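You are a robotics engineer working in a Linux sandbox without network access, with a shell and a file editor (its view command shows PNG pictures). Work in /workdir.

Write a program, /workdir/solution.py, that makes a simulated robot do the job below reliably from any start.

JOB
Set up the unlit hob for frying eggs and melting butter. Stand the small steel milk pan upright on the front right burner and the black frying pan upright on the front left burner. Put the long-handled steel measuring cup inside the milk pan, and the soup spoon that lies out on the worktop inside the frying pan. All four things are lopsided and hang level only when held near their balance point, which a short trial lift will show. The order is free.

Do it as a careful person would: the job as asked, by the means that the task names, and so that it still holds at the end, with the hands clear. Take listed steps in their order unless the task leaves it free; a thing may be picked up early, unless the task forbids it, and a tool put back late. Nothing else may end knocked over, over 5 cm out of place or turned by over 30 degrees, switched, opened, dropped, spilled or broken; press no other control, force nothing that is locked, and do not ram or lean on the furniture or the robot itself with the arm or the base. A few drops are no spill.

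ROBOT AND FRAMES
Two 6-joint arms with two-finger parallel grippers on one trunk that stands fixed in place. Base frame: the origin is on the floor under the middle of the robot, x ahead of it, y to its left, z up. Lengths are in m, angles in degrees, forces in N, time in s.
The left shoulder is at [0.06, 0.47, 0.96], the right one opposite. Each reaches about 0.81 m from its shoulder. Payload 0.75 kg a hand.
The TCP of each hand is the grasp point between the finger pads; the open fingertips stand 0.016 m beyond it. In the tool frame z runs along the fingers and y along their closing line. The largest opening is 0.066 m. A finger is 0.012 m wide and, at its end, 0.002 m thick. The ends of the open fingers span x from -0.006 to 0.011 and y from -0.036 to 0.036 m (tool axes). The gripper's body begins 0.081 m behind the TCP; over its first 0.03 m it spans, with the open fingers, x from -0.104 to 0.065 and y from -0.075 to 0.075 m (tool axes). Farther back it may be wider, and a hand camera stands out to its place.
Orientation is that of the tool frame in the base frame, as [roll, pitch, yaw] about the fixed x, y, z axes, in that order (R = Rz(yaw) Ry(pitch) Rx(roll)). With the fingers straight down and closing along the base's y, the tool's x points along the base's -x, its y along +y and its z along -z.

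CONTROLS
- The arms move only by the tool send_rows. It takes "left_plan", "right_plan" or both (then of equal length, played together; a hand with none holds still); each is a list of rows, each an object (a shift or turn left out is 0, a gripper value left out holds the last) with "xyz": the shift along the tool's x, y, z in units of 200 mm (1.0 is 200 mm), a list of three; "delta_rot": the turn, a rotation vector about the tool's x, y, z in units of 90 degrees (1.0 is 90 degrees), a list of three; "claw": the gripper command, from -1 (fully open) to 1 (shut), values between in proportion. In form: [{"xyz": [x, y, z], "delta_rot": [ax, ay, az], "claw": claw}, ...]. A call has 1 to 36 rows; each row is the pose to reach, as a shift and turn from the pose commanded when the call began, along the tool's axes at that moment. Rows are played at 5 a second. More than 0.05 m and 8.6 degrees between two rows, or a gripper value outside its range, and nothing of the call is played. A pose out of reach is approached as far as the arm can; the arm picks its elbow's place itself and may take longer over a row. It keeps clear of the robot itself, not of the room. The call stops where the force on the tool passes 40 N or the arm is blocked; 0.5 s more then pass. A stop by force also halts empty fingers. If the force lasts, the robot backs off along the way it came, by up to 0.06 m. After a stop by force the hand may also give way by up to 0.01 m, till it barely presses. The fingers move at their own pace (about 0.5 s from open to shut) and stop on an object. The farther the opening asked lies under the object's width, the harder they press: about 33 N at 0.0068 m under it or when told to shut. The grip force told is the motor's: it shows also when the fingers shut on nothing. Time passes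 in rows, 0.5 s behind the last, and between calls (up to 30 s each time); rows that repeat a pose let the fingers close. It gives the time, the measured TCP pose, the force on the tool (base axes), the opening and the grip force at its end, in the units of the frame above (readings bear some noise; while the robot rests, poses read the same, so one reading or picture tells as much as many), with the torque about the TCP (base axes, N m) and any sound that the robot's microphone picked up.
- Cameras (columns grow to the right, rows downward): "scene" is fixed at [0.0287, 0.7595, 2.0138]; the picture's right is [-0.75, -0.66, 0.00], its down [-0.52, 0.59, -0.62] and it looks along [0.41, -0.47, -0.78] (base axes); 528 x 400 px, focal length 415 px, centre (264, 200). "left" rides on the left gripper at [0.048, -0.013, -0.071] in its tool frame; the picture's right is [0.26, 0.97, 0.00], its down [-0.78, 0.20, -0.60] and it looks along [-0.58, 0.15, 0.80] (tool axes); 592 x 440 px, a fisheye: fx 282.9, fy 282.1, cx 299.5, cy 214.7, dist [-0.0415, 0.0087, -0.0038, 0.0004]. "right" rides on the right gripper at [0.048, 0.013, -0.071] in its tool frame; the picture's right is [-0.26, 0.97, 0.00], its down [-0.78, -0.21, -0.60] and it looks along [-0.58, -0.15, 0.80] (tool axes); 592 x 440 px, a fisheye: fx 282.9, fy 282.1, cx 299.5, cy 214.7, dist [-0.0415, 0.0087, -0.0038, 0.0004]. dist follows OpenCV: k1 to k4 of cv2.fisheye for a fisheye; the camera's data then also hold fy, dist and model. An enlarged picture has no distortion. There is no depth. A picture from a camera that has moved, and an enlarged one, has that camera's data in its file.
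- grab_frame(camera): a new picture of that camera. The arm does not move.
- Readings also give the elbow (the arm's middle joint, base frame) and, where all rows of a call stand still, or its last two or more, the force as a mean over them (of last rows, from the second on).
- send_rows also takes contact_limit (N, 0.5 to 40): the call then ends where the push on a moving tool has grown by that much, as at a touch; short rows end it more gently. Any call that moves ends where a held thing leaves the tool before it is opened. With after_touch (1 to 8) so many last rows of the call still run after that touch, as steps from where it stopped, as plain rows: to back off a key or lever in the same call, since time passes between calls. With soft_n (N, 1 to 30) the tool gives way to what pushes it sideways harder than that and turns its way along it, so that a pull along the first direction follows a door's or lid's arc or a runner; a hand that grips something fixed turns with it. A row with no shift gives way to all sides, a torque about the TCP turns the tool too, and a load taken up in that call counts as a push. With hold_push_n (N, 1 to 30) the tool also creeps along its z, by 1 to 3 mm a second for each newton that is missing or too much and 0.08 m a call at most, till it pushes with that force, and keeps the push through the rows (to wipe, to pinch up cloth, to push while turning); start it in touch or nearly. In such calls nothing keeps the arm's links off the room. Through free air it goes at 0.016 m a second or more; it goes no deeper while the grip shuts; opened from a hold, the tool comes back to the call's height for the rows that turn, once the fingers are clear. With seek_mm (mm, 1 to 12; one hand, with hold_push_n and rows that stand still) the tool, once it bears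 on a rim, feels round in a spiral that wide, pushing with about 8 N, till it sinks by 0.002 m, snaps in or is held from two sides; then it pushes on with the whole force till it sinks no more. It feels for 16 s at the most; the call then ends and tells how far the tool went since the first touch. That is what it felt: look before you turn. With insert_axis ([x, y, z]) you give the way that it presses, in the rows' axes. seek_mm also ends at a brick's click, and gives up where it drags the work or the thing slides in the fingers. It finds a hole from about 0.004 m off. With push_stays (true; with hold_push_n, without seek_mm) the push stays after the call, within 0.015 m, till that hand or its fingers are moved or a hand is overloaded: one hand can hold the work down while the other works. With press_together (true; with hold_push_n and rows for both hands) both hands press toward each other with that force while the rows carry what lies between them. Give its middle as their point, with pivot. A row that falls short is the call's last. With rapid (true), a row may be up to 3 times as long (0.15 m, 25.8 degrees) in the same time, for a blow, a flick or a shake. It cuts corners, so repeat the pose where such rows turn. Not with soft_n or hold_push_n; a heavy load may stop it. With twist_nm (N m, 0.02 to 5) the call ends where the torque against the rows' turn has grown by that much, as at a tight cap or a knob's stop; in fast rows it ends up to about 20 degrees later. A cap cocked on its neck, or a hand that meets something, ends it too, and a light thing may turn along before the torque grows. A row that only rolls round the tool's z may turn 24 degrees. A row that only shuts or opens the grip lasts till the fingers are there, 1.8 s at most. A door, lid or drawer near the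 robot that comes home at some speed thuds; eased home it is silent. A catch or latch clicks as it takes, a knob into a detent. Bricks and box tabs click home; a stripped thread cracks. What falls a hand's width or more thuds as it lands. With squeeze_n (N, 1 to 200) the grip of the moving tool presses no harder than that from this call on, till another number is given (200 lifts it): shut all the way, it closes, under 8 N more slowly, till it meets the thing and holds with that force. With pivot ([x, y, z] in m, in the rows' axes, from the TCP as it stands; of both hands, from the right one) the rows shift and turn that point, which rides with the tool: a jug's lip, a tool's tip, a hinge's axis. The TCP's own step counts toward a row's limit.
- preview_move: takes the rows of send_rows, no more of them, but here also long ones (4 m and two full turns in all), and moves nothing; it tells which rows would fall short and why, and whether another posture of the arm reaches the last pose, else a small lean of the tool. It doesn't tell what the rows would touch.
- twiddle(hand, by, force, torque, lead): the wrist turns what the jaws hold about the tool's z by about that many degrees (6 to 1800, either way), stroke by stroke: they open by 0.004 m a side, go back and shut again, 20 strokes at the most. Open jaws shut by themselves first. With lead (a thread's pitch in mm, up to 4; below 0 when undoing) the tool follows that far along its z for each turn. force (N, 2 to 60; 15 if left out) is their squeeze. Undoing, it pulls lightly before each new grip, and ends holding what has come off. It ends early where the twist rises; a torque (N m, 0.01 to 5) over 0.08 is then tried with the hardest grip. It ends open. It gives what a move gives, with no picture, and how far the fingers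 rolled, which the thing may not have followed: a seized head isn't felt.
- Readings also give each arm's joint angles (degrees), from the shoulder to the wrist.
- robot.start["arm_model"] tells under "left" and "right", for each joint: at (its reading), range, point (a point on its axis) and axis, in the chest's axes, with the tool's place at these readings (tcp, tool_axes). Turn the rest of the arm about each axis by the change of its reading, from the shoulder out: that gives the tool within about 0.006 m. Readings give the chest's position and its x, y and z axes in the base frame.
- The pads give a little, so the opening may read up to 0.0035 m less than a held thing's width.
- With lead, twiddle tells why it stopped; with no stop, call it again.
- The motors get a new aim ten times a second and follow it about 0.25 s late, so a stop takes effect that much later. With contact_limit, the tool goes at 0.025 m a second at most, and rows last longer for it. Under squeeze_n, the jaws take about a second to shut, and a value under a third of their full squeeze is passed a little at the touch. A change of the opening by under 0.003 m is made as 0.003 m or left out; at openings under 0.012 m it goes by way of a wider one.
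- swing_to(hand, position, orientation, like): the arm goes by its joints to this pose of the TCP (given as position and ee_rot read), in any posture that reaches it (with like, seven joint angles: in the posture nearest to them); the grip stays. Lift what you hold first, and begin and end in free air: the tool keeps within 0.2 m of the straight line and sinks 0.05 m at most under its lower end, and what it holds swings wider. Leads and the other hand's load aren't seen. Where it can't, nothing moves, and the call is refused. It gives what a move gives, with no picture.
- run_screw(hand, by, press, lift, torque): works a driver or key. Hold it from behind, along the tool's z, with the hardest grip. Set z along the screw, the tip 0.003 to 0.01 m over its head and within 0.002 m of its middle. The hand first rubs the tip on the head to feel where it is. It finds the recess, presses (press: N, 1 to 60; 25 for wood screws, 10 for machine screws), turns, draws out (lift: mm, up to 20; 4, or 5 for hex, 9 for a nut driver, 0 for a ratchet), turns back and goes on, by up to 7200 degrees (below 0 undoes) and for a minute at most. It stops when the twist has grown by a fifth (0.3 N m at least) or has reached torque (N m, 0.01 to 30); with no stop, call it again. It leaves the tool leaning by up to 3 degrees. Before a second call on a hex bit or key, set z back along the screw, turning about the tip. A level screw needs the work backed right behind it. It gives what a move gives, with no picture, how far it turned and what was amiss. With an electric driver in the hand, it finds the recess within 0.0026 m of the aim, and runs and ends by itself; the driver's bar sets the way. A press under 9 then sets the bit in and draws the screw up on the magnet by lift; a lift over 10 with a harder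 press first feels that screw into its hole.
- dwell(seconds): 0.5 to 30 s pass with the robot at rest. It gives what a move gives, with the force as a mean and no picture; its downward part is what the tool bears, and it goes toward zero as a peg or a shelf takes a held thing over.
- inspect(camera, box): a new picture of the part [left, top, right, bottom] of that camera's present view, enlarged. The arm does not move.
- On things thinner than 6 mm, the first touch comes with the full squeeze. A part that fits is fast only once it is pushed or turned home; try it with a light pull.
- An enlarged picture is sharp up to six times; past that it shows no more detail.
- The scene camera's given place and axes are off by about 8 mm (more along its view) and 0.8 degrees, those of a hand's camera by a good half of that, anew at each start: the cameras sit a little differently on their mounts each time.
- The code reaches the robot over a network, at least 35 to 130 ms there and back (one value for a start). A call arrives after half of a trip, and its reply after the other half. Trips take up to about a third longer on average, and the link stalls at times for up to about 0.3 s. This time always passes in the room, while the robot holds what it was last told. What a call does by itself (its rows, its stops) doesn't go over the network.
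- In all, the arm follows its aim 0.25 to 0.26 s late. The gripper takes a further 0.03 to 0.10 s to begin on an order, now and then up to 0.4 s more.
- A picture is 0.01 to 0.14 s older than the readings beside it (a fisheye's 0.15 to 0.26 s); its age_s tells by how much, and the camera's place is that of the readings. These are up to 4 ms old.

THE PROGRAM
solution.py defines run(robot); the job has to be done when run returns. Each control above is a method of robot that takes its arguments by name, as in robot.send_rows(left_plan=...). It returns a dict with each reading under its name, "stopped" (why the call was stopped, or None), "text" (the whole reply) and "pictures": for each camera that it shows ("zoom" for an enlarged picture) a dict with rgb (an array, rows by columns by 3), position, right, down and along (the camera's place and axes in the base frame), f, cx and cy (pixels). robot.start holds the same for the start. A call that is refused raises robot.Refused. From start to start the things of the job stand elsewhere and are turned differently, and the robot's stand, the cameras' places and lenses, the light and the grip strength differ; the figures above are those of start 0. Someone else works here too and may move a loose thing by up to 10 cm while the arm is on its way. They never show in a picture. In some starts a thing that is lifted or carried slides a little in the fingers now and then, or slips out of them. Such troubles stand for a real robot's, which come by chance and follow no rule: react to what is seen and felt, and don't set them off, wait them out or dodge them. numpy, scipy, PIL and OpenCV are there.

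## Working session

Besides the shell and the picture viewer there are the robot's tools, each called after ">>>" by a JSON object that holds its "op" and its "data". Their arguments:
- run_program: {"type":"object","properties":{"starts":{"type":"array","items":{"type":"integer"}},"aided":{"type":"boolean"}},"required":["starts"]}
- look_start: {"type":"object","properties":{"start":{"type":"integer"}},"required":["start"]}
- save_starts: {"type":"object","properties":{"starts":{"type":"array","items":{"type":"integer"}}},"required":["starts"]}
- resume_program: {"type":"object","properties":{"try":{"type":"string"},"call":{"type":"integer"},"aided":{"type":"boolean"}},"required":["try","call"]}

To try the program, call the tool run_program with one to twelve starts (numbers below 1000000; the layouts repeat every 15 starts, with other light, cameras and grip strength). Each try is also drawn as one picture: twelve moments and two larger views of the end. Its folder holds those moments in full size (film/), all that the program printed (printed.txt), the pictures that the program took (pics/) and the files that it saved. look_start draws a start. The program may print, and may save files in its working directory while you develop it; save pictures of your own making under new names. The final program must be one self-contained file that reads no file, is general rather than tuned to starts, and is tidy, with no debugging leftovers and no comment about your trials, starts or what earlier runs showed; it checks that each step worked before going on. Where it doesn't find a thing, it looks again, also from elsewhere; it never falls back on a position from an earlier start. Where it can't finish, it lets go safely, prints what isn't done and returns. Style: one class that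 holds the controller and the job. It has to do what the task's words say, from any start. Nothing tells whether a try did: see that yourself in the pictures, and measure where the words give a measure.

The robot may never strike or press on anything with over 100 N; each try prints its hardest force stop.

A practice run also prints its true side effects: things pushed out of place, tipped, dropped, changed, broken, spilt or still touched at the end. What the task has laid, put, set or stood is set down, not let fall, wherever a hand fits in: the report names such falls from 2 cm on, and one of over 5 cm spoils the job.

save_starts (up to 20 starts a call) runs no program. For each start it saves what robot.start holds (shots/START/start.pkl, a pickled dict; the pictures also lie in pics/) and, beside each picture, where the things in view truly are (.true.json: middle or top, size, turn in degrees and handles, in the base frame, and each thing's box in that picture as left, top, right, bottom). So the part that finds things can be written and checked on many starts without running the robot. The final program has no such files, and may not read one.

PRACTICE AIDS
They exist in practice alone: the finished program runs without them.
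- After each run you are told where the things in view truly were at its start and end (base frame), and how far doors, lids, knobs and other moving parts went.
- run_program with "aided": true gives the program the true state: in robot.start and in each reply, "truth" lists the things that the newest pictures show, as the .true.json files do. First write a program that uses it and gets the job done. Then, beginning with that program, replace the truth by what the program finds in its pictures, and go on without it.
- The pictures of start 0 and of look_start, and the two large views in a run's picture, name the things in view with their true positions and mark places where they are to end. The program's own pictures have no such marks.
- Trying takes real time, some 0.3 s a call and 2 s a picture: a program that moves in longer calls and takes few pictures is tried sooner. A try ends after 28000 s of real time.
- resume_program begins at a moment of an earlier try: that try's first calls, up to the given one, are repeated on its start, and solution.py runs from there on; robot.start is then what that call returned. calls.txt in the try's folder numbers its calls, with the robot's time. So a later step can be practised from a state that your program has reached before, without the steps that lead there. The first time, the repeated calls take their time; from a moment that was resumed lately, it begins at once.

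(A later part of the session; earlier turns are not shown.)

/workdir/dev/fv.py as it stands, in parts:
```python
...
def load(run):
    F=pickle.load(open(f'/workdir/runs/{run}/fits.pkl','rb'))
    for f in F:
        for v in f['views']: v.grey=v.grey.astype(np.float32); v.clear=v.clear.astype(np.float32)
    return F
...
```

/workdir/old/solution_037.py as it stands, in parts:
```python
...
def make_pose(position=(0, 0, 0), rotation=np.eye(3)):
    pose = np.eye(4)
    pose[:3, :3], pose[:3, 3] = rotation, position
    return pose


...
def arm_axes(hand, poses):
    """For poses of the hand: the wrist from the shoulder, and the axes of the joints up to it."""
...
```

View /workdir/pics/strip.png

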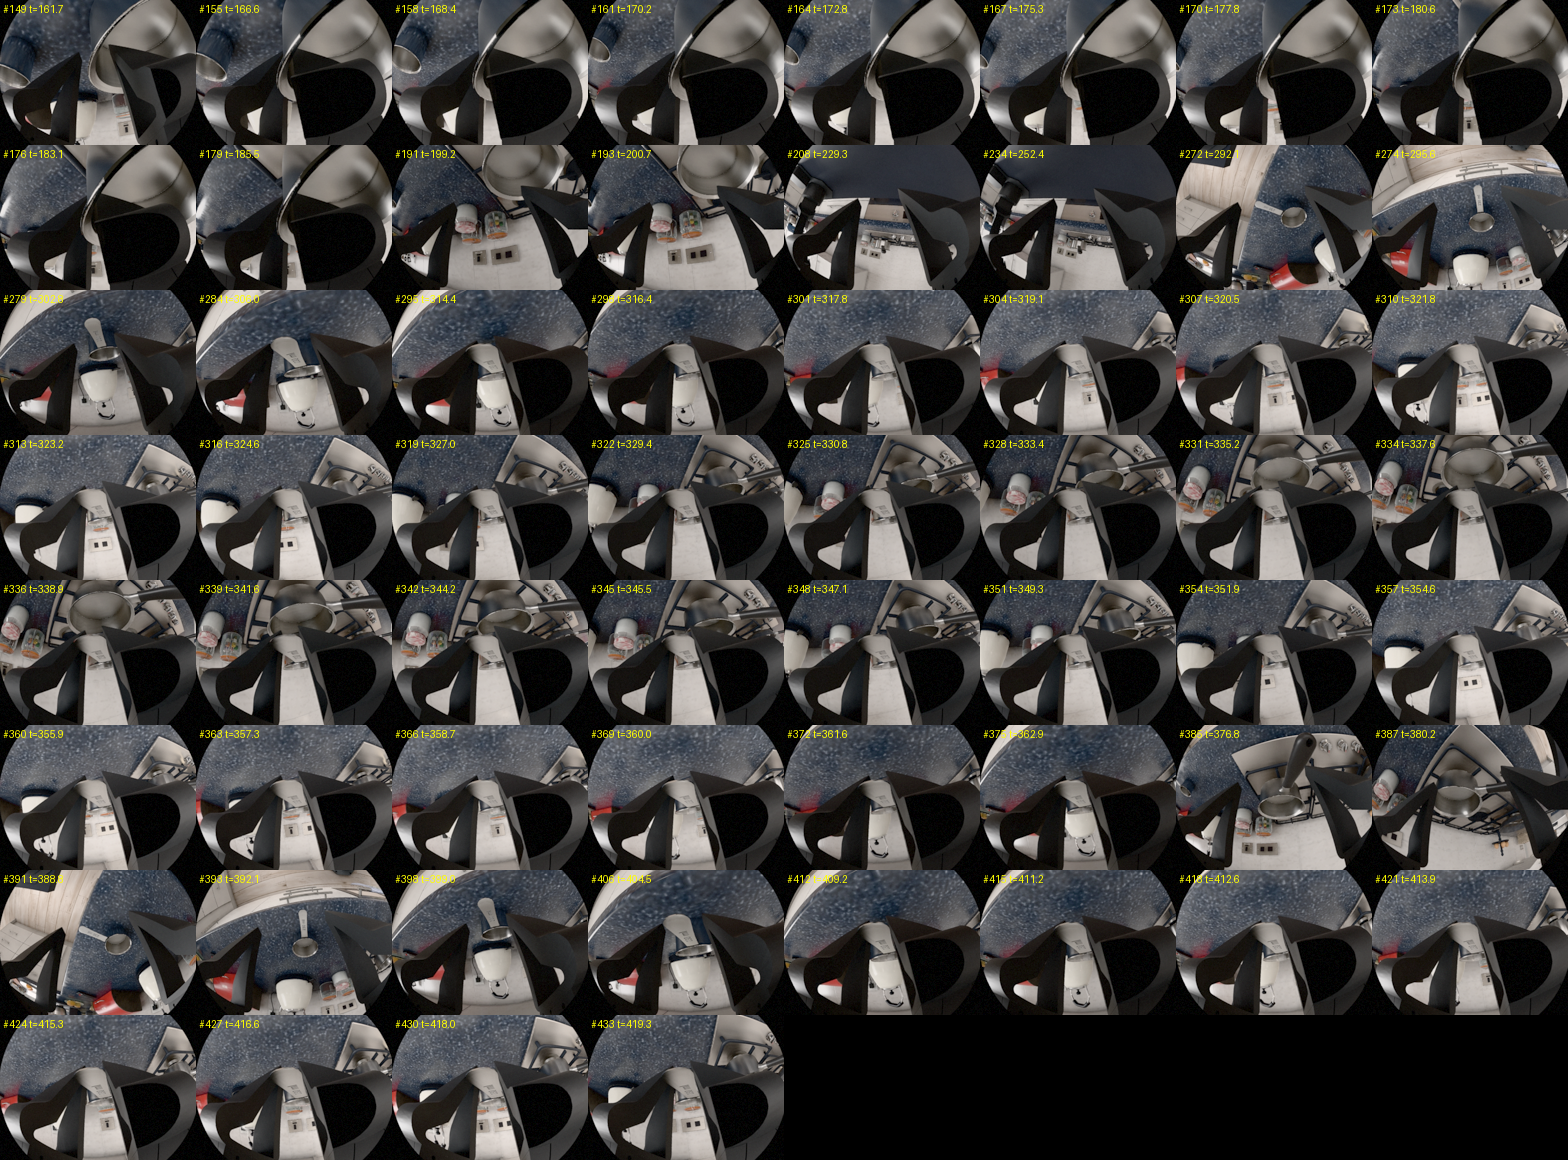

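```bash
cd /workdir && sed -n 180,275p runs/037_start90/calls.txt | awk '{printf "%s:%s:%s  ", $1, $2, substr($4,1,4)} END {print ""}'; ls runs/037_start90/film; python3 - <<'EOF'
import glob, json, os
d='/workdir/runs/037_start90'
C=[l.split() for l in open(d+'/calls.txt') if l[0].isdigit()]
G=[c for c in C if c[3]=='grab_frame']
P=sorted(p for p in glob.glob(d+'/pics/*.png') if not p.endswith('zoom.png') and not os.path.basename(p).startswith('000'))
for c,p in zip(G,P):
    if 180<float(c[1])<305:
        j=json.load(open(p[:-4]+'.json')); print(c[0],c[1],os.path.basename(p),j['position'],j['along'],j['right'])
EOF
```

```text
180:185.6:insp  181:188.4:send  182:189.3:send  183:190.1:send  184:190.9:send  185:191.6:send  186:192.4:send  187:194.6:send  188:196.3:send  189:198.1:send  190:199.2:send  191:199.2:grab  192:200.6:send  193:200.7:grab  194:201.1:insp  195:205.1:send  196:206.4:send  197:214.0:send  198:220.1:send  199:220.9:send  200:222.6:send  201:223.4:send  202:224.6:send  203:225.3:send  204:226.5:send  205:227.2:send  206:228.5:send  207:229.2:send  208:229.3:grab  209:229.4:insp  210:230.6:send  211:231.3:send  212:232.5:send  213:233.3:send  214:234.4:send  215:235.2:send  216:236.2:send  217:236.9:send  218:238.1:send  219:238.8:send  220:240.0:send  221:240.7:send  222:241.9:send  223:242.6:send  224:244.0:send  225:244.7:send  226:245.9:send  227:246.6:send  228:247.8:send  229:248.6:send  230:249.7:send  231:250.5:send  232:251.6:send  233:252.4:send  234:252.4:grab  235:252.5:insp  236:253.7:send  237:254.5:send  238:256.9:send  239:257.7:send  240:258.9:send  241:262.5:send  242:264.2:send  243:265.4:send  244:266.3:send  245:267.1:send  246:268.0:send  247:268.8:send  248:269.5:send  249:270.3:send  250:271.0:send  251:271.8:send  252:272.5:send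  253:273.3:send  254:274.0:send  255:274.8:send  256:275.6:send  257:276.3:send  258:277.0:send  259:277.8:send  260:278.6:send  261:279.3:send  262:280.1:send  263:281.0:send  264:281.8:send  265:282.5:send  266:283.3:send  267:284.2:send  268:285.2:send  269:286.8:send  270:289.2:swin  271:292.1:send  272:292.1:grab  273:295.5:send  274:295.6:grab  275:296.2:insp  
00_0s.png
01_22s.png
02_55s.png
03_78s.png
04_99s.png
05_124s.png
06_155s.png
07_195s.png
08_246s.png
09_305s.png
10_377s.png
11_451s.png
173 180.6 197_right.png [0.5277, -0.2927, 1.0742] [0.7754, -0.367, -0.5139] [0.4624, 0.8842, 0.0663]
176 183.1 201_right.png [0.546, -0.2576, 1.0749] [0.7618, -0.3984, -0.5108] [0.497, 0.8652, 0.0666]
179 185.5 204_right.png [0.5537, -0.2397, 1.0739] [0.7527, -0.4037, -0.5201] [0.5082, 0.8584, 0.0692]
191 199.2 217_right.png [0.5265, -0.2329, 1.1466] [0.7806, -0.364, -0.5081] [0.4643, 0.8819, 0.0816]
193 200.7 219_right.png [0.5272, -0.2325, 1.1459] [0.7834, -0.361, -0.5061] [0.4608, 0.8836, 0.083]
208 229.3 236_right.png [-0.1398, -0.0047, 1.051] [0.8731, -0.3185, -0.3693] [0.2538, 0.9434, -0.2135]
234 252.4 264_right.png [-0.1397, -0.0079, 1.0414] [0.8761, -0.3242, -0.3569] [0.2545, 0.9396, -0.229]
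272 292.1 305_right.png [0.3427, -0.5031, 1.1913] [0.2378, -0.5361, -0.8099] [0.919, 0.3941, 0.0089]
274 295.6 307_right.png [0.27, -0.6446, 1.1908] [0.578, -0.1013, -0.8097] [0.1845, 0.9828, 0.0088]
279 302.8 312_right.png [0.2602, -0.62, 1.044] [0.925, -0.1811, -0.3342] [0.2434, 0.9574, 0.1551]
```

```bash
cd /workdir && cat src/c_plan.py; sed -n 48,233p src/a_plan.py
```

```text
    # ------------------------------------------------------------ planning

    def clearance(self, points, ignore=(), blocks=HOB_BLOCKS):
        """For each set of points, how far it keeps from these blocks and from the things."""
        distances = [thing_distance(SHAPES[name], pose, points)
                     for name, pose in self.things.items() if name not in ignore]
        return np.min(distances + [block_distance(blocks, self.hob, points)], axis=0).min(axis=-1)

    def crowding(self, points):
        """The cost of coming near the tall things at the back; over 1 inside their zone."""
        return ramp(block_distance(BACK_BLOCKS, self.hob, points).min(), MARGIN, 0)

    def cargo(self, name):
        """A thing together with whatever lies in it."""
        inward, radius = np.linalg.inv(self.things[name]), SHAPES[name]["rim"][0]
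        return [name] + [other for other in HOLDER if HOLDER[other] == name and other in self.things
                         and np.linalg.norm(apply(inward, self.things[other][:3, 3])) < radius]

    def burner(self, hand):
        return self.hob @ make_pose((0, SIDE[hand] * BURNER_SPAN, GRATE - WORKTOP))

    def goals(self, name, grasp):
        """The poses in which a thing may end, each with a cost."""
        hand = HAND[name]
        if name not in HOLDER:
            # With the handle over a bar of the support, a lopsided pan stands firmest.
            return [(self.burner(hand) @ level_pose(0, 0, 0, np.radians(yaw * SIDE[hand])), cost)
                    for yaw, cost in ((90, 0.0), (180, 0.1), (0, 0.3), (-90, 0.3))]
        floor = self.things[HOLDER[name]] @ make_pose(SHAPES[HOLDER[name]]["floor"][1] * UP)
        if name == "soup spoon":
            (x, y), yaws = (-0.0645, 0), range(0, 360, 15)
        else:
            # The cup stands off the middle to leave room for fingers that reach into the pan.
            aside = 0.012 if grasp.contact[0] < 0.08 else 0.0
            (x, y), yaws = -aside * unit(grasp.contact[:2]), range(45, 316, 15)
        height, pitch = IN_PAN[name]
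        inside = make_pose((x, y, height), turn([0, -pitch, 0]))
        return [(floor @ level_pose(0, 0, 0, np.radians(yaw)) @ inside, 0.0) for yaw in yaws]

    def route(self, start, end, spin, points, ignore=(), blocks=HOB_BLOCKS, margin=MARGIN):
        """A low way from start to end: the straight line, raised where points come too near."""
        distance = np.linalg.norm(gap(start, end)[:2])
        line = glide(start, end, spin, int(max(distance / 0.02, abs(spin) / 0.1)) + 3)
        swept = np.array([apply(pose, points) for pose in line])
        lifts = np.zeros(len(line))
        for lift in np.arange(0, 0.16, 0.01):
            lifts[self.clearance(swept + lift * UP, ignore, blocks) < margin] = lift + 0.01
        heights = maximum_filter1d(line[:, 2, 3] + lifts, 5)
        rising, falling = np.maximum.accumulate(heights), np.maximum.accumulate(heights[::-1])[::-1]
        line[:, 2, 3] = np.minimum(rising, falling)
        return line

    def gripping_pose(self, name, grasp):
        """The hand's pose for a grasp, with the open fingertips clear of the worktop."""
        thing = self.things[name]
        if name == "soup spoon":    # it may lie rolled: the fingers meet it half way
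            neck, roll = make_pose(grasp.contact), np.arcsin(thing[2, 1])
            thing = thing @ neck @ make_pose(rotation=turn([-roll / 2, 0, 0])) @ np.linalg.inv(neck)
        tips = apply(thing @ grasp.pose, finger_sections(grasp.opening)[:, 0])
        return raised(thing @ grasp.pose, max(WORKTOP - tips[..., 2].min(), 0))

    def tightness(self, gripping, thing, opening, ignore):
        """The cost of the open hand's nearness to all else on the last stretch to a thing."""
        points = apply(gripping, approach_points(opening))
        # What the thing stands on is no obstacle.
        points[..., 2] = np.maximum(points[..., 2], thing[2, 3] + 0.02)
        room = self.clearance(points, ignore)
        return ramp(room, 0.014, 0.003) + 2 * self.crowding(points) if room > 0.003 else np.inf

    def options(self, name):
        """Every grasp that the arm can reach, with every goal and way round and a rough cost."""
        hand, start = HAND[name], self.things[name]
        for grasp in self.grasps[name]:
            gripping = self.gripping_pose(name, grasp)
            at_start = np.array([gripping, backed(gripping, STAND_OFF)])
            base = grasp.cost + 10 * grasp.lever
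            base += self.tightness(gripping, start, grasp.opening, [name])
            if base + strain_cost(hand, at_start) == np.inf:
                continue
            for goal, cost in self.goals(name, grasp):
                for spin in spins_between(start, goal):
                    way = glide(raised(start, 0.05), raised(goal, hop_height(name)), spin, 12)
                    poses = np.concatenate([at_start, way @ grasp.pose, [goal @ grasp.pose]])
                    total = base + cost + strain_cost(hand, poses) + 0.15 * abs(spin)
                    yield SimpleNamespace(grasp=grasp, goal=goal, spin=spin, cost=total)

    def plan(self, name):
        """The best option once the room at the goal and the way there are counted in, or None."""
        start, hop, cargo = raised(self.things[name], 0.02), hop_height(name), self.cargo(name)
        best, limit = None, MOST_COST
        for option in sorted(self.options(name), key=lambda option: option.cost):
            if option.cost >= limit:
                break
            grasp, goal = option.grasp, option.goal
            option.cost += self.tightness(goal @ grasp.pose, goal, grasp.release, cargo)
            if option.cost >= limit:
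                continue
            points = np.r_[thing_points(SHAPES[name]), apply(grasp.pose, hand_points(grasp.width))]
            way = self.route(start, raised(goal, hop), option.spin, points, cargo)
            extra_height = max(way[:, 2, 3].max() - goal[2, 3] - hop, 0)
            option.cost += (5 * extra_height + 2 * ramp(extra_height, 0.05, 0.1)
                            + 2 * self.crowding(np.array([apply(pose, points) for pose in way])))
            if option.cost < limit and strain_cost(HAND[name], way @ grasp.pose) < np.inf:
                best, limit = option, option.cost
        return best
def leaning_planes(hob, side):
    """The planes in which a thing may lean on the front, the corner or this side of the hob."""
    for (front, _, _, half, top), leans in zip(HOB_BLOCKS, (range(5, 41, 5), (5, 11))):
        corner = hob @ make_pose((front, side * half, top))
        for downhill in map(heading, side * np.radians(np.linspace(90, 180, 7))):
            for lean in np.radians(leans):
                tipped = corner @ make_pose(rotation=turn(lean * np.cross(UP, downhill)))
                yield tipped @ np.linalg.inv(corner) @ make_pose((WORKTOP + top) * UP)


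def ramp(value, low, high):
    return np.maximum((value - low) / (high - low), 0)


def angle_between(a, b):
    return np.degrees(np.arccos(np.clip((a * b).sum(axis=-1), -1, 1)))


def arm_axes(hand, poses):
    """For poses of the hand: the wrist from the shoulder, and the axes of the joints up to it."""
    pointing = poses[..., :3, 2]
    wrist = poses[..., :3, 3] - HAND_LENGTH * pointing - SHOULDER[hand]
    outward, across = unit(wrist), unit(np.cross(UP, wrist))
    bend = np.arccos(np.minimum(np.linalg.norm(wrist, axis=-1, keepdims=True) / (2 * ARM_LINK), 1))
    forearm = np.cos(bend) * outward - np.sin(bend) * np.cross(outward, across)
    return wrist, across, forearm, unit(np.cross(forearm, pointing))


def arm_strain(hand, poses):
    """How near each pose of the hand is to the arm's limits: 0 at ease, 1 at a limit."""
    wrist, across, forearm, hinge = arm_axes(hand, poses)
    pitch = angle_between(forearm, poses[..., :3, 2])
    return np.max([ramp(np.linalg.norm(wrist, axis=-1), 0.53, 0.595),
                   ramp(np.linalg.norm(wrist[..., :2], axis=-1), 0.22, 0.12),
                   ramp(pitch, 105, 122), ramp(pitch, 40, 15),
                   ramp(angle_between(hinge, across), 50, 110),
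                   ramp(angle_between(hinge, poses[..., :3, 1]), 120, 165)], axis=0)


def strain_cost(hand, poses):
    strain = arm_strain(hand, poses).max()
    return 1.5 * strain ** 2 + 3 * ramp(strain, 1.0, 1.15) if strain < 1.15 else np.inf


def error_model(hand, pose, camera=None):
    """The 6 x 15 matrix that turns an arm's errors into the error of its TCP, or of its camera."""
    wrist, across, forearm, hinge = arm_axes(hand, pose)
    point = (pose if camera is None else camera)[:3, 3] - SHOULDER[hand]
    joints = ((0, UP), (0, across), (wrist - ARM_LINK * forearm, across),
              (wrist, forearm), (wrist, hinge), (wrist, pose[:3, 2]))
    columns = np.array([np.r_[np.cross(axis, point - spot), axis] for spot, axis in joints]).T
    mount = np.kron(np.eye(2), pose[:3, :3]) * (camera is not None)
    return np.hstack([columns, mount, np.eye(6)[:, :3]])


def hand_points(opening):
    """Points on the fingers, the gripper's body and its camera, in the tool frame."""
    sections = finger_sections(opening)[:, :5]
    fingers = [(sections[:, :-1] + share * np.diff(sections, axis=1)).reshape(-1, 3)
               for share in (0, 0.25, 0.5, 0.75)]
    body = [(x, y, z) for x in np.linspace(-0.104, 0.065, 10) for y in np.linspace(-0.075, 0.075, 9)
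            for z in (-0.081, -0.111) if z > -0.1 or abs(y) > 0.07 or not -0.1 < x < 0.06]
    camera = [(x, y, z) for x, z in ((0.065, -0.058), (0.05, -0.069))
              for y in np.linspace(-0.035, 0.035, 6)]
    return np.vstack(fingers + [body, camera])


def approach_points(opening):
    """The hand's points all along the last stretch to a grasp."""
    return np.vstack([hand_points(opening) - back * UP for back in (0, 0.02, 0.04, 0.06)])


def thing_points(shape):
    """Points on the rim, the foot and the underside of the handle, in the thing's frame."""
    x, z, _, thickness = np.array(shape["handle"]).T
    along = np.linspace(x[0], x[-1] + 0.01, 12)
    foot = shape["floor"][0] if shape["floor"] else 0.005
    return np.vstack([circle(*shape["rim"], 36), circle(foot, 0, 36),
                      np.c_[along, np.zeros(12), np.interp(along, x, z - thickness)]])


def line_distance(points, corners):
    """From points in a plane to a chain of straight lines."""
    distances = []
    for start, end in zip(corners, corners[1:]):
        line = np.subtract(end, start)
        share = np.clip((points - start) @ line / (line @ line), 0, 1)
        distances.append(np.linalg.norm(points - start - share[..., None] * line, axis=-1))
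    return np.min(distances, axis=0)


def thing_distance(shape, pose, points):
    x, y, z = np.moveaxis(apply(np.linalg.inv(pose), points), -1, 0)
    foot = shape["floor"][0] if shape["floor"] else 0.005
    bowl = line_distance(np.stack([np.hypot(x, y), z], -1), [(0, 0), (foot, 0), shape["rim"]])
    handle = np.array(shape["handle"])
    spine = np.vstack([(shape["rim"][0], handle[0, 1]), handle[:, :2], handle[-1, :2] + (0.005, 0)])
    width, thickness = handle[:, 2:].max(axis=0)
    aside = np.maximum(np.abs(y) - width + thickness, 0)
    return np.minimum(bowl, np.hypot(line_distance(np.stack([x, z], -1), spine), aside) - thickness)


def block_distance(blocks, hob, points):
    """From points to the nearest of these blocks; negative inside."""
    x, y, z = np.moveaxis(apply(np.linalg.inv(hob), points)[..., None], -2, 0)
    x0, x1, y0, y1, top = blocks.T
    outside = np.array([np.maximum(x0 - x, x - x1), np.maximum(y0 - y, y - y1), z - top])
    distances = np.linalg.norm(np.maximum(outside, 0), axis=0) + np.minimum(outside.max(axis=0), 0)
    return distances.min(axis=-1)


def glide(start, end, spin, count):
    """Poses along a straight line that turn by `spin` about the vertical on the way."""
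    rest = gap(start, nudge(end, np.r_[0, 0, 0, -spin * UP]))
    shares = np.linspace(0, 1, count)[:, None]
    poses = np.tile(np.eye(4), (count, 1, 1))
    poses[:, :3, 3] = start[:3, 3] + shares * rest[:3]
    poses[:, :3, :3] = turn(shares * spin * UP) @ turn(shares * rest[3:]) @ start[:3, :3]
    return poses


def legs_of(way):
    """Splits a way into stretches of about one LEG; each begins where the last one ends."""
    lengths = step_lengths(way, 0.15)
    _, firsts = np.unique((np.cumsum(lengths) - lengths / 2) // LEG, return_index=True)
    return [way[first:last + 1] for first, last in zip(firsts, [*firsts[1:], len(way)])]


def spins_between(start, end):
    """The two ways round from one pose to another, as angles about the vertical."""
    (xx, xy), (yx, yy) = (end[:3, :3] @ start[:3, :3].T)[:2, :2]
    spin = np.arctan2(yx - xy, xx + yy)
    return spin, spin - np.copysign(2 * np.pi, spin)


def make_grasp(contact, axes, depth, openings, cost):
    """A grasp in the thing's frame whose fingertips reach `depth` beyond the point of contact.

    `openings` are those of the fingers as they come, as they hold and as they leave.
    """
    pose = make_pose(contact + (depth - FINGERTIP) * axes[:, 2], axes)
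    return SimpleNamespace(pose=pose, contact=contact, cost=cost,
                           opening=openings[0], width=openings[1], release=openings[2])


def wall_grasps(radius, height, slope, depth, release, azimuths, leans):
    """Pinches of a bowl's wall at these angles from the handle, leaning along the wall."""
    grasps, slope = [], np.radians(slope)
    for outward in map(heading, np.radians(azimuths)):
        down = -np.sin(slope) * outward - np.cos(slope) * UP
        contact = radius * outward + height * UP + (depth - 0.012) * down
        for closing in np.outer((-1, 1), np.cos(slope) * outward - np.sin(slope) * UP):
            axes = np.c_[np.cross(closing, down), closing, down]
            grasps += [make_grasp(contact, axes @ turn([0, -np.radians(lean), 0]), 0.012,
                                  (0.028, 0.003, release), abs(lean) / 100) for lean in leans]
    return grasps


def handle_grasps(x, height, width, depth, leans):
    """Pinches of a handle's edges, with the camera facing the bowl or the handle's end."""
    contact, openings = np.array([x, 0, height]), (0.038, width, width + 0.013)
    return [make_grasp(contact, hand_pose(contact, yaw, lean)[:3, :3], depth - abs(lean) / 7000,
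                       openings, abs(lean) / 100 + (yaw == 0) * 0.2)
            for yaw in (180, 0) for lean in leans]


def all_grasps():
    """For each thing, the grasps that the open hand can take without meeting the thing itself."""
    leans = (0, 15, 25, 35)
    grasps = {
        "frying pan": wall_grasps(0.1227, 0.043, 33, 0.036, 0.028,
                                  (-60, -45, -35, 35, 45, 60), (0,)),
        "milk pan": wall_grasps(0.067, 0.0713, 0, 0.042, 0.028,
                                (-150, -135, -50, 45, 60, 75, 90, 110, 130, 150, 180), leans),
        "measuring cup": [
            *wall_grasps(0.039, 0.052, 3, 0.026, 0.018, (-90, -70, -50, 50, 70, 90), leans),
            *handle_grasps(0.059, 0.0513, 0.017, 0.023, (-15, *leans)),
            *handle_grasps(0.100, 0.0515, 0.018, 0.023, (-15, *leans))],
        "soup spoon": handle_grasps(0.050, 0.017, 0.006, 0.014, leans),
    }
    for name, shape in SHAPES.items():
        for grasp in grasps[name]:
            grasp.lever = np.linalg.norm(grasp.contact[:2] - (BALANCE[name], 0))
        grasps[name] = [grasp for grasp in grasps[name] if thing_distance(
            shape, np.linalg.inv(grasp.pose), approach_points(grasp.opening)).min() > 0.002]
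    return grasps
```

```bash
cd /workdir && ls runs/037_start90 && cat > solution.py <<'EOF'
def run(robot):
    r = robot.start
    print(r.get("stopped"))
    print({k: r[k] for k in r if k.startswith("right_") and k not in ("right_ft_torque", "right_elbow")})
    print([l for l in r["text"].split("\n") if ":" not in l[:28]][:4])
EOF
```

```text
calls.txt
film
film.png
pics
printed.txt
solution.py
```

>>> {"op": "resume_program", "data": {"try": "037_start90", "call": 188}}

```text
start 90: the program ran to its end; ended at 196 s after 0 calls; force stops 1, the hardest at 40 N; side effects: none; picture: runs/038_start90/film.png
truly, at the start (base frame, m): milk pan middle [0.443, -0.463, 0.959], turned -172.0 degrees; front right burner top [0.635, -0.21, 0.957], turned -90.0 degrees; frying pan middle [0.584, 0.501, 0.948], turned 178.0 degrees; front left burner top [0.635, 0.24, 0.957], turned -90.0 degrees; measuring cup middle [0.433, -0.644, 0.936], turned 177.0 degrees; soup spoon middle [0.598, 0.754, 0.919], turned -107.0 degrees; front left burner knob middle [0.498, 0.147, 0.93], turned to 0.0 degrees (shut 0.0, open 180.0); back left burner knob middle [0.498, 0.081, 0.93], turned to 0.0 degrees (shut 0.0, open 180.0); middle burner knob middle [0.498, 0.015, 0.93], turned to 0.0 degrees (shut 0.0, open 180.0); oven function knob middle [0.366, 0.085, 0.812], turned to -0.0 degrees (shut 0.0, open 180.0); back right burner knob middle [0.498, -0.051, 0.93], turned to 0.0 degrees (shut 0.0, open 180.0); front right burner knob middle [0.498, -0.117, 0.93], turned to 0.0 degrees (shut 0.0, open 180.0); oven temperature knob middle [0.366, -0.105, 0.812], turned to -0.0 degrees (shut 0.0, open 290.0); front left burner cap middle [0.635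, 0.24, 0.938], turned -90.0 degrees
truly, at the end (base frame, m): milk pan middle [0.561, -0.209, 1.006], turned -177.0 degrees; front right burner top [0.635, -0.21, 0.957], turned -90.0 degrees; frying pan middle [0.557, 0.242, 0.995], turned 178.0 degrees; front left burner top [0.635, 0.24, 0.957], turned -90.0 degrees; measuring cup middle [0.433, -0.644, 0.936], turned 177.0 degrees; soup spoon middle [0.632, 0.242, 0.971], turned 146.0 degrees; front right burner cap middle [0.635, -0.21, 0.938], turned -90.0 degrees; right pan support middle [0.74, -0.208, 0.938], turned -90.0 degrees; back right burner cap middle [0.85, -0.21, 0.938], turned -90.0 degrees; sugar jar middle [0.79, -0.465, 0.957], turned -95.0 degrees; sweets jar clip middle [0.862, -0.39, 0.981], turned to -0.0 degrees (shut 0.0, open 80.0); middle burner knob middle [0.498, 0.015, 0.93], turned to 0.0 degrees (shut 0.0, open 180.0); middle pan support middle [0.761, 0.015, 0.938], turned -90.0 degrees; middle burner cap middle [0.76, 0.015, 0.938], turned -90.0 degrees; wrapped sweet middle [0.899, -0.375, 0.941], turned 144.0 degrees; sweets jar lid middle [0.92, -0.39, 1.024], turned to -0.0 degrees (shut 0.0, open 125.0)
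truly, parts that move: front left burner knob turns from 0 (shut) to 180 (open) degrees: 0 at the start, 0 to 0 on the way, 0 at the end; back left burner knob turns from 0 (shut) to 180 (open) degrees: 0 at the start, 0 to 0 on the way, 0 at the end; middle burner knob turns from 0 (shut) to 180 (open) degrees: 0 at the start, 0 to 0 on the way, 0 at the end; oven function knob turns from 0 (shut) to 180 (open) degrees: -0 at the start, -0 to -0 on the way, -0 at the end; back right burner knob turns from 0 (shut) to 180 (open) degrees: 0 at the start, 0 to 0 on the way, 0 at the end; front right burner knob turns from 0 (shut) to 180 (open) degrees: 0 at the start, 0 to 0 on the way, 0 at the end; oven temperature knob turns from 0 (shut) to 290 (open) degrees: -0 at the start, -0 to -0 on the way, -0 at the end; kettle switch turns from 0 (shut) to 14 (open) degrees: -0 at the start, -0 to -0 on the way, -0 at the end
None
{'right_position': [0.5985, -0.2619, 1.054], 'right_ee_rot': [-177.4, 21.6, 166.5], 'right_contact_force': [-1.4, -1.3, -9.3], 'right_grip_width': 0.0281, 'right_gripper_force': 0.1, 'right_joint angles': [26.5, 39.5, 0.0, 33.8, -15.6, 91.4, 37.9]}
["right joints allow a turn about the tool's z of: [130.0, -210.0]"]
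```

>>> {"op": "resume_program", "data": {"try": "037_start90", "call": 192}}

```text
start 90: the program ran to its end; ended at 201 s after 0 calls; force stops 0; side effects: none; picture: runs/039_start90/film.png
truly, at the start (base frame, m): milk pan middle [0.443, -0.463, 0.959], turned -172.0 degrees; front right burner top [0.635, -0.21, 0.957], turned -90.0 degrees; frying pan middle [0.584, 0.501, 0.948], turned 178.0 degrees; front left burner top [0.635, 0.24, 0.957], turned -90.0 degrees; measuring cup middle [0.433, -0.644, 0.936], turned 177.0 degrees; soup spoon middle [0.598, 0.754, 0.919], turned -107.0 degrees; front left burner knob middle [0.498, 0.147, 0.93], turned to 0.0 degrees (shut 0.0, open 180.0); back left burner knob middle [0.498, 0.081, 0.93], turned to 0.0 degrees (shut 0.0, open 180.0); middle burner knob middle [0.498, 0.015, 0.93], turned to 0.0 degrees (shut 0.0, open 180.0); oven function knob middle [0.366, 0.085, 0.812], turned to -0.0 degrees (shut 0.0, open 180.0); back right burner knob middle [0.498, -0.051, 0.93], turned to 0.0 degrees (shut 0.0, open 180.0); front right burner knob middle [0.498, -0.117, 0.93], turned to 0.0 degrees (shut 0.0, open 180.0); oven temperature knob middle [0.366, -0.105, 0.812], turned to -0.0 degrees (shut 0.0, open 290.0); front left burner cap middle [0.635, 0.24, 0.938], turned -90.0 degrees
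truly, at the end (base frame, m): milk pan middle [0.561, -0.209, 1.006], turned -177.0 degrees; front right burner top [0.635, -0.21, 0.957], turned -90.0 degrees; frying pan middle [0.557, 0.242, 0.995], turned 178.0 degrees; front left burner top [0.635, 0.24, 0.957], turned -90.0 degrees; measuring cup middle [0.433, -0.644, 0.936], turned 177.0 degrees; soup spoon middle [0.632, 0.242, 0.971], turned 146.0 degrees; right pan support middle [0.74, -0.208, 0.938], turned -90.0 degrees; front right burner knob middle [0.498, -0.117, 0.93], turned to 0.0 degrees (shut 0.0, open 180.0); back right burner cap middle [0.85, -0.21, 0.938], turned -90.0 degrees; sugar jar middle [0.79, -0.465, 0.957], turned -95.0 degrees; sweets jar clip middle [0.862, -0.39, 0.981], turned to -0.0 degrees (shut 0.0, open 80.0); sweets jar lid middle [0.92, -0.39, 1.024], turned to -0.0 degrees (shut 0.0, open 125.0); middle pan support middle [0.761, 0.015, 0.938], turned -90.0 degrees; middle burner cap middle [0.76, 0.015, 0.938], turned -90.0 degrees; wrapped sweet middle [0.899, -0.375, 0.941], turned 144.0 degrees; wrapped sweet middle [0.899, -0.405, 0.941], turned -144.0 degrees
truly, parts that move: front left burner knob turns from 0 (shut) to 180 (open) degrees: 0 at the start, 0 to 0 on the way, 0 at the end; back left burner knob turns from 0 (shut) to 180 (open) degrees: 0 at the start, 0 to 0 on the way, 0 at the end; middle burner knob turns from 0 (shut) to 180 (open) degrees: 0 at the start, 0 to 0 on the way, 0 at the end; oven function knob turns from 0 (shut) to 180 (open) degrees: -0 at the start, -0 to -0 on the way, -0 at the end; back right burner knob turns from 0 (shut) to 180 (open) degrees: 0 at the start, 0 to 0 on the way, 0 at the end; front right burner knob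 turns from 0 (shut) to 180 (open) degrees: 0 at the start, 0 to 0 on the way, 0 at the end; oven temperature knob turns from 0 (shut) to 290 (open) degrees: -0 at the start, -0 to -0 on the way, -0 at the end; sweets jar clip turns from 0 (shut) to 80 (open) degrees: -0 at the start, -0 to -0 on the way, -0 at the end
None
{'right_position': [0.5941, -0.2628, 1.0999], 'right_ee_rot': [-178.8, 23.3, 166.5], 'right_contact_force': [-5.9, -2.5, -0.3], 'right_grip_width': 0.0659, 'right_gripper_force': 0.1, 'right_joint angles': [26.6, 45.7, 0.0, 12.9, -16.1, 103.4, 34.0]}
['right hand out of reach, approached as far as the arm can: row 2 (row 2: the arm is stretched; short by 0.012 m and 0.0 degrees)', "right joints allow a turn about the tool's z of: [140.0, -210.0]"]
```

>>> {"op": "resume_program", "data": {"try": "037_start90", "call": 196}}

```text
start 90: the program ran to its end; ended at 206 s after 0 calls; force stops 0; side effects: none; picture: runs/040_start90/film.png
truly, at the start (base frame, m): milk pan middle [0.443, -0.463, 0.959], turned -172.0 degrees; front right burner top [0.635, -0.21, 0.957], turned -90.0 degrees; frying pan middle [0.584, 0.501, 0.948], turned 178.0 degrees; front left burner top [0.635, 0.24, 0.957], turned -90.0 degrees; measuring cup middle [0.433, -0.644, 0.936], turned 177.0 degrees; soup spoon middle [0.598, 0.754, 0.919], turned -107.0 degrees; front left burner knob middle [0.498, 0.147, 0.93], turned to 0.0 degrees (shut 0.0, open 180.0); back left burner knob middle [0.498, 0.081, 0.93], turned to 0.0 degrees (shut 0.0, open 180.0); middle burner knob middle [0.498, 0.015, 0.93], turned to 0.0 degrees (shut 0.0, open 180.0); oven function knob middle [0.366, 0.085, 0.812], turned to -0.0 degrees (shut 0.0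, open 180.0); back right burner knob middle [0.498, -0.051, 0.93], turned to 0.0 degrees (shut 0.0, open 180.0); front right burner knob middle [0.498, -0.117, 0.93], turned to 0.0 degrees (shut 0.0, open 180.0); oven temperature knob middle [0.366, -0.105, 0.812], turned to -0.0 degrees (shut 0.0, open 290.0); front left burner cap middle [0.635, 0.24, 0.938], turned -90.0 degrees
truly, at the end (base frame, m): milk pan middle [0.561, -0.209, 1.006], turned -177.0 degrees; front right burner top [0.635, -0.21, 0.957], turned -90.0 degrees; frying pan middle [0.557, 0.242, 0.995], turned 178.0 degrees; front left burner top [0.635, 0.24, 0.957], turned -90.0 degrees; measuring cup middle [0.433, -0.644, 0.936], turned 177.0 degrees; soup spoon middle [0.632, 0.242, 0.971], turned 146.0 degrees; right pan support middle [0.74, -0.208, 0.938], turned -90.0 degrees; back right burner cap middle [0.85, -0.21, 0.938], turned -90.0 degrees; sugar jar middle [0.79, -0.465, 0.957], turned -95.0 degrees; sweets jar clip middle [0.862, -0.39, 0.981], turned to -0.0 degrees (shut 0.0, open 80.0); sweets jar lid middle [0.92, -0.39, 1.024], turned to -0.0 degrees (shut 0.0, open 125.0); middle burner knob middle [0.498, 0.015, 0.93], turned to 0.0 degrees (shut 0.0, open 180.0); wrapped sweet middle [0.899, -0.375, 0.941], turned 144.0 degrees; coffee jar clip middle [0.871, -0.483, 0.981], turned to -0.0 degrees (shut 0.0, open 80.0); wrapped sweet middle [0.899, -0.405, 0.941], turned -144.0 degrees; middle pan support middle [0.761, 0.015, 0.938], turned -90.0 degrees
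truly, parts that move: front left burner knob turns from 0 (shut) to 180 (open) degrees: 0 at the start, 0 to 0 on the way, 0 at the end; back left burner knob turns from 0 (shut) to 180 (open) degrees: 0 at the start, 0 to 0 on the way, 0 at the end; middle burner knob turns from 0 (shut) to 180 (open) degrees: 0 at the start, 0 to 0 on the way, 0 at the end; oven function knob turns from 0 (shut) to 180 (open) degrees: -0 at the start, -0 to -0 on the way, -0 at the end; back right burner knob turns from 0 (shut) to 180 (open) degrees: 0 at the start, 0 to 0 on the way, 0 at the end; front right burner knob turns from 0 (shut) to 180 (open) degrees: 0 at the start, 0 to 0 on the way, 0 at the end; oven temperature knob turns from 0 (shut) to 290 (open) degrees: -0 at the start, -0 to -0 on the way, -0 at the end; sweets jar clip turns from 0 (shut) to 80 (open) degrees: -0 at the start, -0 to -0 on the way, -0 at the end
None
{'right_position': [0.5987, -0.2746, 1.1015], 'right_ee_rot': [-178.9, 23.3, 166.6], 'right_contact_force': [-4.1, -1.2, 1.1], 'right_grip_width': 0.038, 'right_gripper_force': 0.1, 'right_joint angles': [25.1, 45.9, 0.0, 12.1, -15.6, 103.7, 32.6]}
['right hand out of reach, approached as far as the arm can: row 3 (row 3: the arm is stretched; short by 0.017 m and 0.0 degrees)', "right joints allow a turn about the tool's z of: [140.0, -200.0]"]
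```

```bash
cd /workdir && cat > solution.py <<'EOF'
def run(robot):
    r = robot.start
    print(sorted(k for k in r if not k.startswith(("left_", "right_"))))
    print("\n".join(l for l in r["text"].split("\n") if not l.startswith(("left", "chest", "right_elbow", "right_ft", "right_gripper"))))
EOF
grep -l "out of reach" runs/*/say.txt runs/*/printed.txt 2>/dev/null | head; python3 - <<'EOF'
import pickle, glob, collections
c = collections.Counter(); ex = {}
for f in sorted(glob.glob('/workdir/runs/*/log.pkl')):
    try: L = pickle.load(open(f, 'rb'))
    except Exception as e: continue
    for k, e in enumerate(L):
        r = next((x for x in (e if isinstance(e, (tuple, list)) else e.values() if 'text' not in e else [e]) if isinstance(x, dict) and 'text' in x), None)
        if r is None: continue
        for l in r['text'].split('\n'):
            if ':' in l[:24] or 'joints allow' in l or not l.strip(): continue
            import re
            key = re.sub(r'[-\d.]+', '#', l)[:150]; c[key] += 1; ex.setdefault(key, []).append((f.split('/')[-2], k))
for k, n in c.most_common(30): print(n, k, ex[k][-3:])
EOF
```

```text
runs/039_start90/printed.txt
runs/040_start90/printed.txt
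4918 # times; it has an f, cx and cy of its own [('036_start82', 263), ('036_start82', 264), ('036_start82', 265)]
4571 taken [('036_start82', 242), ('036_start82', 244), ('036_start82', 257)]
22 stopped in row # (left hand): the force on the tool passed its limit at # N (the readings are from after the stop); the commanded pose is now the meas [('014_start52', 742), ('014_start52', 767), ('035_start82', 120)]
5 stopped in row # (right hand): the held thing left the tool; the commanded pose is now the measured one [('011_start33', 154), ('032_start62', 173), ('033_start62', 183)]
4 stopped in row # (left hand): the held thing left the tool; the commanded pose is now the measured one [('010_start16', 42), ('011_start34', 44), ('035_start82', 114)]
2 stopped in row # (right hand): the force on the tool passed its limit at # N (the readings are from after the stop); the commanded pose is now the mea [('012_start7', 157), ('035_start76', 230)]
1 left hand would fall short: row # (row #: the arm is stretched; short by # m and # degrees; no clear posture reaches the last pose from here; it does  [('002_start12', 4)]
1 right hand out of reach, approached as far as the arm can: row # (row #: the arm can't take that pose from this posture; short by # m and # degrees) [('014_start52', 394)]
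```

>>> {"op": "resume_program", "data": {"try": "037_start90", "call": 196}}

```text
start 90: the program ran to its end; ended at 206 s after 0 calls; force stops 0; side effects: none; picture: runs/041_start90/film.png
truly, at the start (base frame, m): milk pan middle [0.443, -0.463, 0.959], turned -172.0 degrees; front right burner top [0.635, -0.21, 0.957], turned -90.0 degrees; frying pan middle [0.584, 0.501, 0.948], turned 178.0 degrees; front left burner top [0.635, 0.24, 0.957], turned -90.0 degrees; measuring cup middle [0.433, -0.644, 0.936], turned 177.0 degrees; soup spoon middle [0.598, 0.754, 0.919], turned -107.0 degrees; front left burner knob middle [0.498, 0.147, 0.93], turned to 0.0 degrees (shut 0.0, open 180.0); back left burner knob middle [0.498, 0.081, 0.93], turned to 0.0 degrees (shut 0.0, open 180.0); middle burner knob middle [0.498, 0.015, 0.93], turned to 0.0 degrees (shut 0.0, open 180.0); oven function knob middle [0.366, 0.085, 0.812], turned to -0.0 degrees (shut 0.0, open 180.0); back right burner knob middle [0.498, -0.051, 0.93], turned to 0.0 degrees (shut 0.0, open 180.0); front right burner knob middle [0.498, -0.117, 0.93], turned to 0.0 degrees (shut 0.0, open 180.0); oven temperature knob middle [0.366, -0.105, 0.812], turned to -0.0 degrees (shut 0.0, open 290.0); front left burner cap middle [0.635, 0.24, 0.938], turned -90.0 degrees
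truly, at the end (base frame, m): milk pan middle [0.561, -0.209, 1.006], turned -177.0 degrees; front right burner top [0.635, -0.21, 0.957], turned -90.0 degrees; frying pan middle [0.557, 0.242, 0.995], turned 178.0 degrees; front left burner top [0.635, 0.24, 0.957], turned -90.0 degrees; measuring cup middle [0.433, -0.644, 0.936], turned 177.0 degrees; soup spoon middle [0.632, 0.242, 0.971], turned 146.0 degrees; right pan support middle [0.74, -0.208, 0.938], turned -90.0 degrees; back right burner cap middle [0.85, -0.21, 0.938], turned -90.0 degrees; sugar jar middle [0.79, -0.465, 0.957], turned -95.0 degrees; sweets jar clip middle [0.862, -0.39, 0.981], turned to -0.0 degrees (shut 0.0, open 80.0); sweets jar lid middle [0.92, -0.39, 1.024], turned to -0.0 degrees (shut 0.0, open 125.0); middle burner knob middle [0.498, 0.015, 0.93], turned to 0.0 degrees (shut 0.0, open 180.0); wrapped sweet middle [0.899, -0.375, 0.941], turned 144.0 degrees; coffee jar clip middle [0.871, -0.483, 0.981], turned to -0.0 degrees (shut 0.0, open 80.0); wrapped sweet middle [0.899, -0.405, 0.941], turned -144.0 degrees; middle pan support middle [0.761, 0.015, 0.938], turned -90.0 degrees
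truly, parts that move: front left burner knob turns from 0 (shut) to 180 (open) degrees: 0 at the start, 0 to 0 on the way, 0 at the end; back left burner knob turns from 0 (shut) to 180 (open) degrees: 0 at the start, 0 to 0 on the way, 0 at the end; middle burner knob turns from 0 (shut) to 180 (open) degrees: 0 at the start, 0 to 0 on the way, 0 at the end; oven function knob turns from 0 (shut) to 180 (open) degrees: -0 at the start, -0 to -0 on the way, -0 at the end; back right burner knob turns from 0 (shut) to 180 (open) degrees: 0 at the start, 0 to 0 on the way, 0 at the end; front right burner knob turns from 0 (shut) to 180 (open) degrees: 0 at the start, 0 to 0 on the way, 0 at the end; oven temperature knob turns from 0 (shut) to 290 (open) degrees: -0 at the start, -0 to -0 on the way, -0 at the end; sweets jar clip turns from 0 (shut) to 80 (open) degrees: -0 at the start, -0 to -0 on the way, -0 at the end
['arm_model', 'chest axes', 'chest position', 'pictures', 'right hand out of reach, approached as far as the arm can', "right joints allow a turn about the tool's z of", 'stopped', 'stops so far', 't', 'text']
t: 206.4
right_position: [0.5987, -0.2746, 1.1015]
right_ee_rot: [-178.9, 23.3, 166.6]
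right_contact_force: [-4.1, -1.2, 1.1]
right_grip_width: 0.038
right_joint angles: [25.1, 45.9, 0.0, 12.1, -15.6, 103.7, 32.6]
right hand out of reach, approached as far as the arm can: row 3 (row 3: the arm is stretched; short by 0.017 m and 0.0 degrees)
right joints allow a turn about the tool's z of: [140.0, -200.0]
stops so far: 1, the hardest at 40 N
```

```bash
cd /workdir && cp old/solution_037.py solution.py && sed -n 1,26p src/dev_tools.py | cut -c1-200; python3 - <<'EOF'
import pickle, glob, sys, re, numpy as np
sys.path.insert(0, '/workdir')
import solution as S
from scipy.spatial.transform import Rotation
st = pickle.load(open('/workdir/shots/0/start.pkl', 'rb'))
m = st['arm_model']['right']
print({k: (v if k in ('tcp',) else None) for k, v in m.items()} if isinstance(m, dict) else type(m))
for j in (m['joints'] if isinstance(m, dict) and 'joints' in m else []): print(j)
def pose(p, r): return S.make_pose(p, Rotation.from_euler('xyz', r, degrees=True).as_matrix())
for p, r, e in (([0.5987, -0.2746, 1.1015], [-178.9, 23.3, 166.6], 12.1), ([0.5941, -0.2628, 1.0999], [-178.8, 23.3, 166.5], 12.9), ([0.5985, -0.2619, 1.054], [-177.4, 21.6, 166.5], 33.8)):
    w = S.arm_axes('right', pose(p, r))[0]; print(np.linalg.norm(w).round(4), w.round(3), (2 * 0.303 * np.cos(np.radians(e / 2))).round(4))
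EOF
```

```text
# ======== development only ========
import pickle, time
class Recorder:
    def __init__(s, robot):
        s.r = robot; s.start = robot.start; s.Refused = robot.Refused; s.log = [('start', {}, robot.start)]; s.truth = {}
        s.note(robot.start)
    def note(s, r):
        for t in r.get('truth', []) or []: s.truth[t['name']] = t
    def __getattr__(s, n):
        def f(**k):
            r = getattr(s.r, n)(**k); s.log.append((n, k, r)); s.note(r); return r
        return f
LOG = []
def say(*a):
    LOG.append(' '.join(str(np.round(x, 4).tolist()) if isinstance(x, (np.ndarray, float, np.floating)) else str(x) for x in a))
def dump(rec):
    pickle.dump(rec.log, open('log.pkl', 'wb')); open('say.txt', 'w').write('\n'.join(LOG) + '\n')
OFF = {'frying pan': (-0.0775, 0, 0), 'milk pan': (-0.075, 0.0035, 0), 'measuring cup': (-0.0425, 0, 0), 'soup spoon': (0.0645, 0, 0)}
def truth_pose(t):
    p = level_pose(*t['centre'][:2], t['foot_top_z'][0], np.radians(t['yaw'])) @ make_pose(OFF[t['name']])
    return p @ level_pose(0, 0, 0, np.pi) if t['name'] == 'soup spoon' else p
def mm(step): return '[' + ' '.join('%.1f' % v for v in step[:3] * 1000) + ' | ' + ' '.join('%.1f' % v for v in np.degrees(step[3:])) + ']'
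def wrap(angle):
    return (angle + np.pi) % (2 * np.pi) - np.pi
{'at': None, 'range': None, 'point': None, 'axis': None, 'slides': None, 'tcp': [0.2645, -0.6448, 0.1741], 'tool_axes': None}
0.6059 [0.463 0.217 0.325] 0.6026
0.6061 [0.458 0.23  0.324] 0.6022
0.5942 [0.469 0.234 0.28 ] 0.5798
```

>>> {"op": "resume_program", "data": {"try": "037_start90", "call": 477}}

```text
start 90: the program crashed; ended at 621 s after 158 calls; force stops 0; side effects: none; picture: runs/042_start90/film.png
truly, at the start (base frame, m): milk pan middle [0.443, -0.463, 0.959], turned -172.0 degrees; front right burner top [0.635, -0.21, 0.957], turned -90.0 degrees; frying pan middle [0.584, 0.501, 0.948], turned 178.0 degrees; front left burner top [0.635, 0.24, 0.957], turned -90.0 degrees; measuring cup middle [0.433, -0.644, 0.936], turned 177.0 degrees; soup spoon middle [0.598, 0.754, 0.919], turned -107.0 degrees; front left burner knob middle [0.498, 0.147, 0.93], turned to 0.0 degrees (shut 0.0, open 180.0); back left burner knob middle [0.498, 0.081, 0.93], turned to 0.0 degrees (shut 0.0, open 180.0); middle burner knob middle [0.498, 0.015, 0.93], turned to 0.0 degrees (shut 0.0, open 180.0); oven function knob middle [0.366, 0.085, 0.812], turned to -0.0 degrees (shut 0.0, open 180.0); back right burner knob middle [0.498, -0.051, 0.93], turned to 0.0 degrees (shut 0.0, open 180.0); front right burner knob middle [0.498, -0.117, 0.93], turned to 0.0 degrees (shut 0.0, open 180.0); oven temperature knob middle [0.366, -0.105, 0.812], turned to -0.0 degrees (shut 0.0, open 290.0); front left burner cap middle [0.635, 0.24, 0.938], turned -90.0 degrees
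truly, at the end (base frame, m): milk pan middle [0.558, -0.191, 1.006], turned 159.0 degrees; frying pan middle [0.557, 0.242, 0.995], turned 178.0 degrees; front left burner top [0.635, 0.24, 0.957], turned -90.0 degrees; measuring cup middle [0.592, -0.236, 1.0], turned -157.0 degrees; soup spoon middle [0.632, 0.242, 0.971], turned 146.0 degrees
truly, parts that move: front left burner knob turns from 0 (shut) to 180 (open) degrees: 0 at the start, 0 to 0 on the way, 0 at the end; back left burner knob turns from 0 (shut) to 180 (open) degrees: 0 at the start, 0 to 0 on the way, 0 at the end; middle burner knob turns from 0 (shut) to 180 (open) degrees: 0 at the start, 0 to 0 on the way, 0 at the end; oven function knob turns from 0 (shut) to 180 (open) degrees: -0 at the start, -0 to -0 on the way, -0 at the end; back right burner knob turns from 0 (shut) to 180 (open) degrees: 0 at the start, 0 to 0 on the way, 0 at the end; front right burner knob turns from 0 (shut) to 180 (open) degrees: 0 at the start, 0 to 0 on the way, 0 at the end; oven temperature knob turns from 0 (shut) to 290 (open) degrees: -0 at the start, -0 to -0 on the way, -0 at the end; sweets jar clip turns from 0 (shut) to 80 (open) degrees: -0 at the start, -0 to -0 on the way, -0 at the end
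Traceback (most recent call last):
  File "solution.py", line 1579, in run
    HobJob(robot).run()
    ~~~~~~~~~~~~~~~~~^^
  File "solution.py", line 1566, in run
    self.set_up_hob()
    ~~~~~~~~~~~~~~~^^
  File "solution.py", line 1557, in set_up_hob
    self.confirm(name, self.close_up(name))
                       ~~~~~~~~~~~~~^^^^^^
  File "solution.py", line 1172, in close_up
    return self.scene_close_up(np.vstack([points + shift for shift in circle(margin, 0, 4)]))
           ~~~~~~~~~~~~~~~~~~~^^^^^^^^^^^^^^^^^^^^^^^^^^^^^^^^^^^^^^^^^^^^^^^^^^^^^^^^^^^^^^^
  File "solution.py", line 791, in scene_close_up
    whole = make_view(self.robot.start["pictures"]["scene"])
                      ~~~~~~~~~~~~~~~~~~~~~~~~~~~~^^^^^^^^^
KeyError: 'scene'
```

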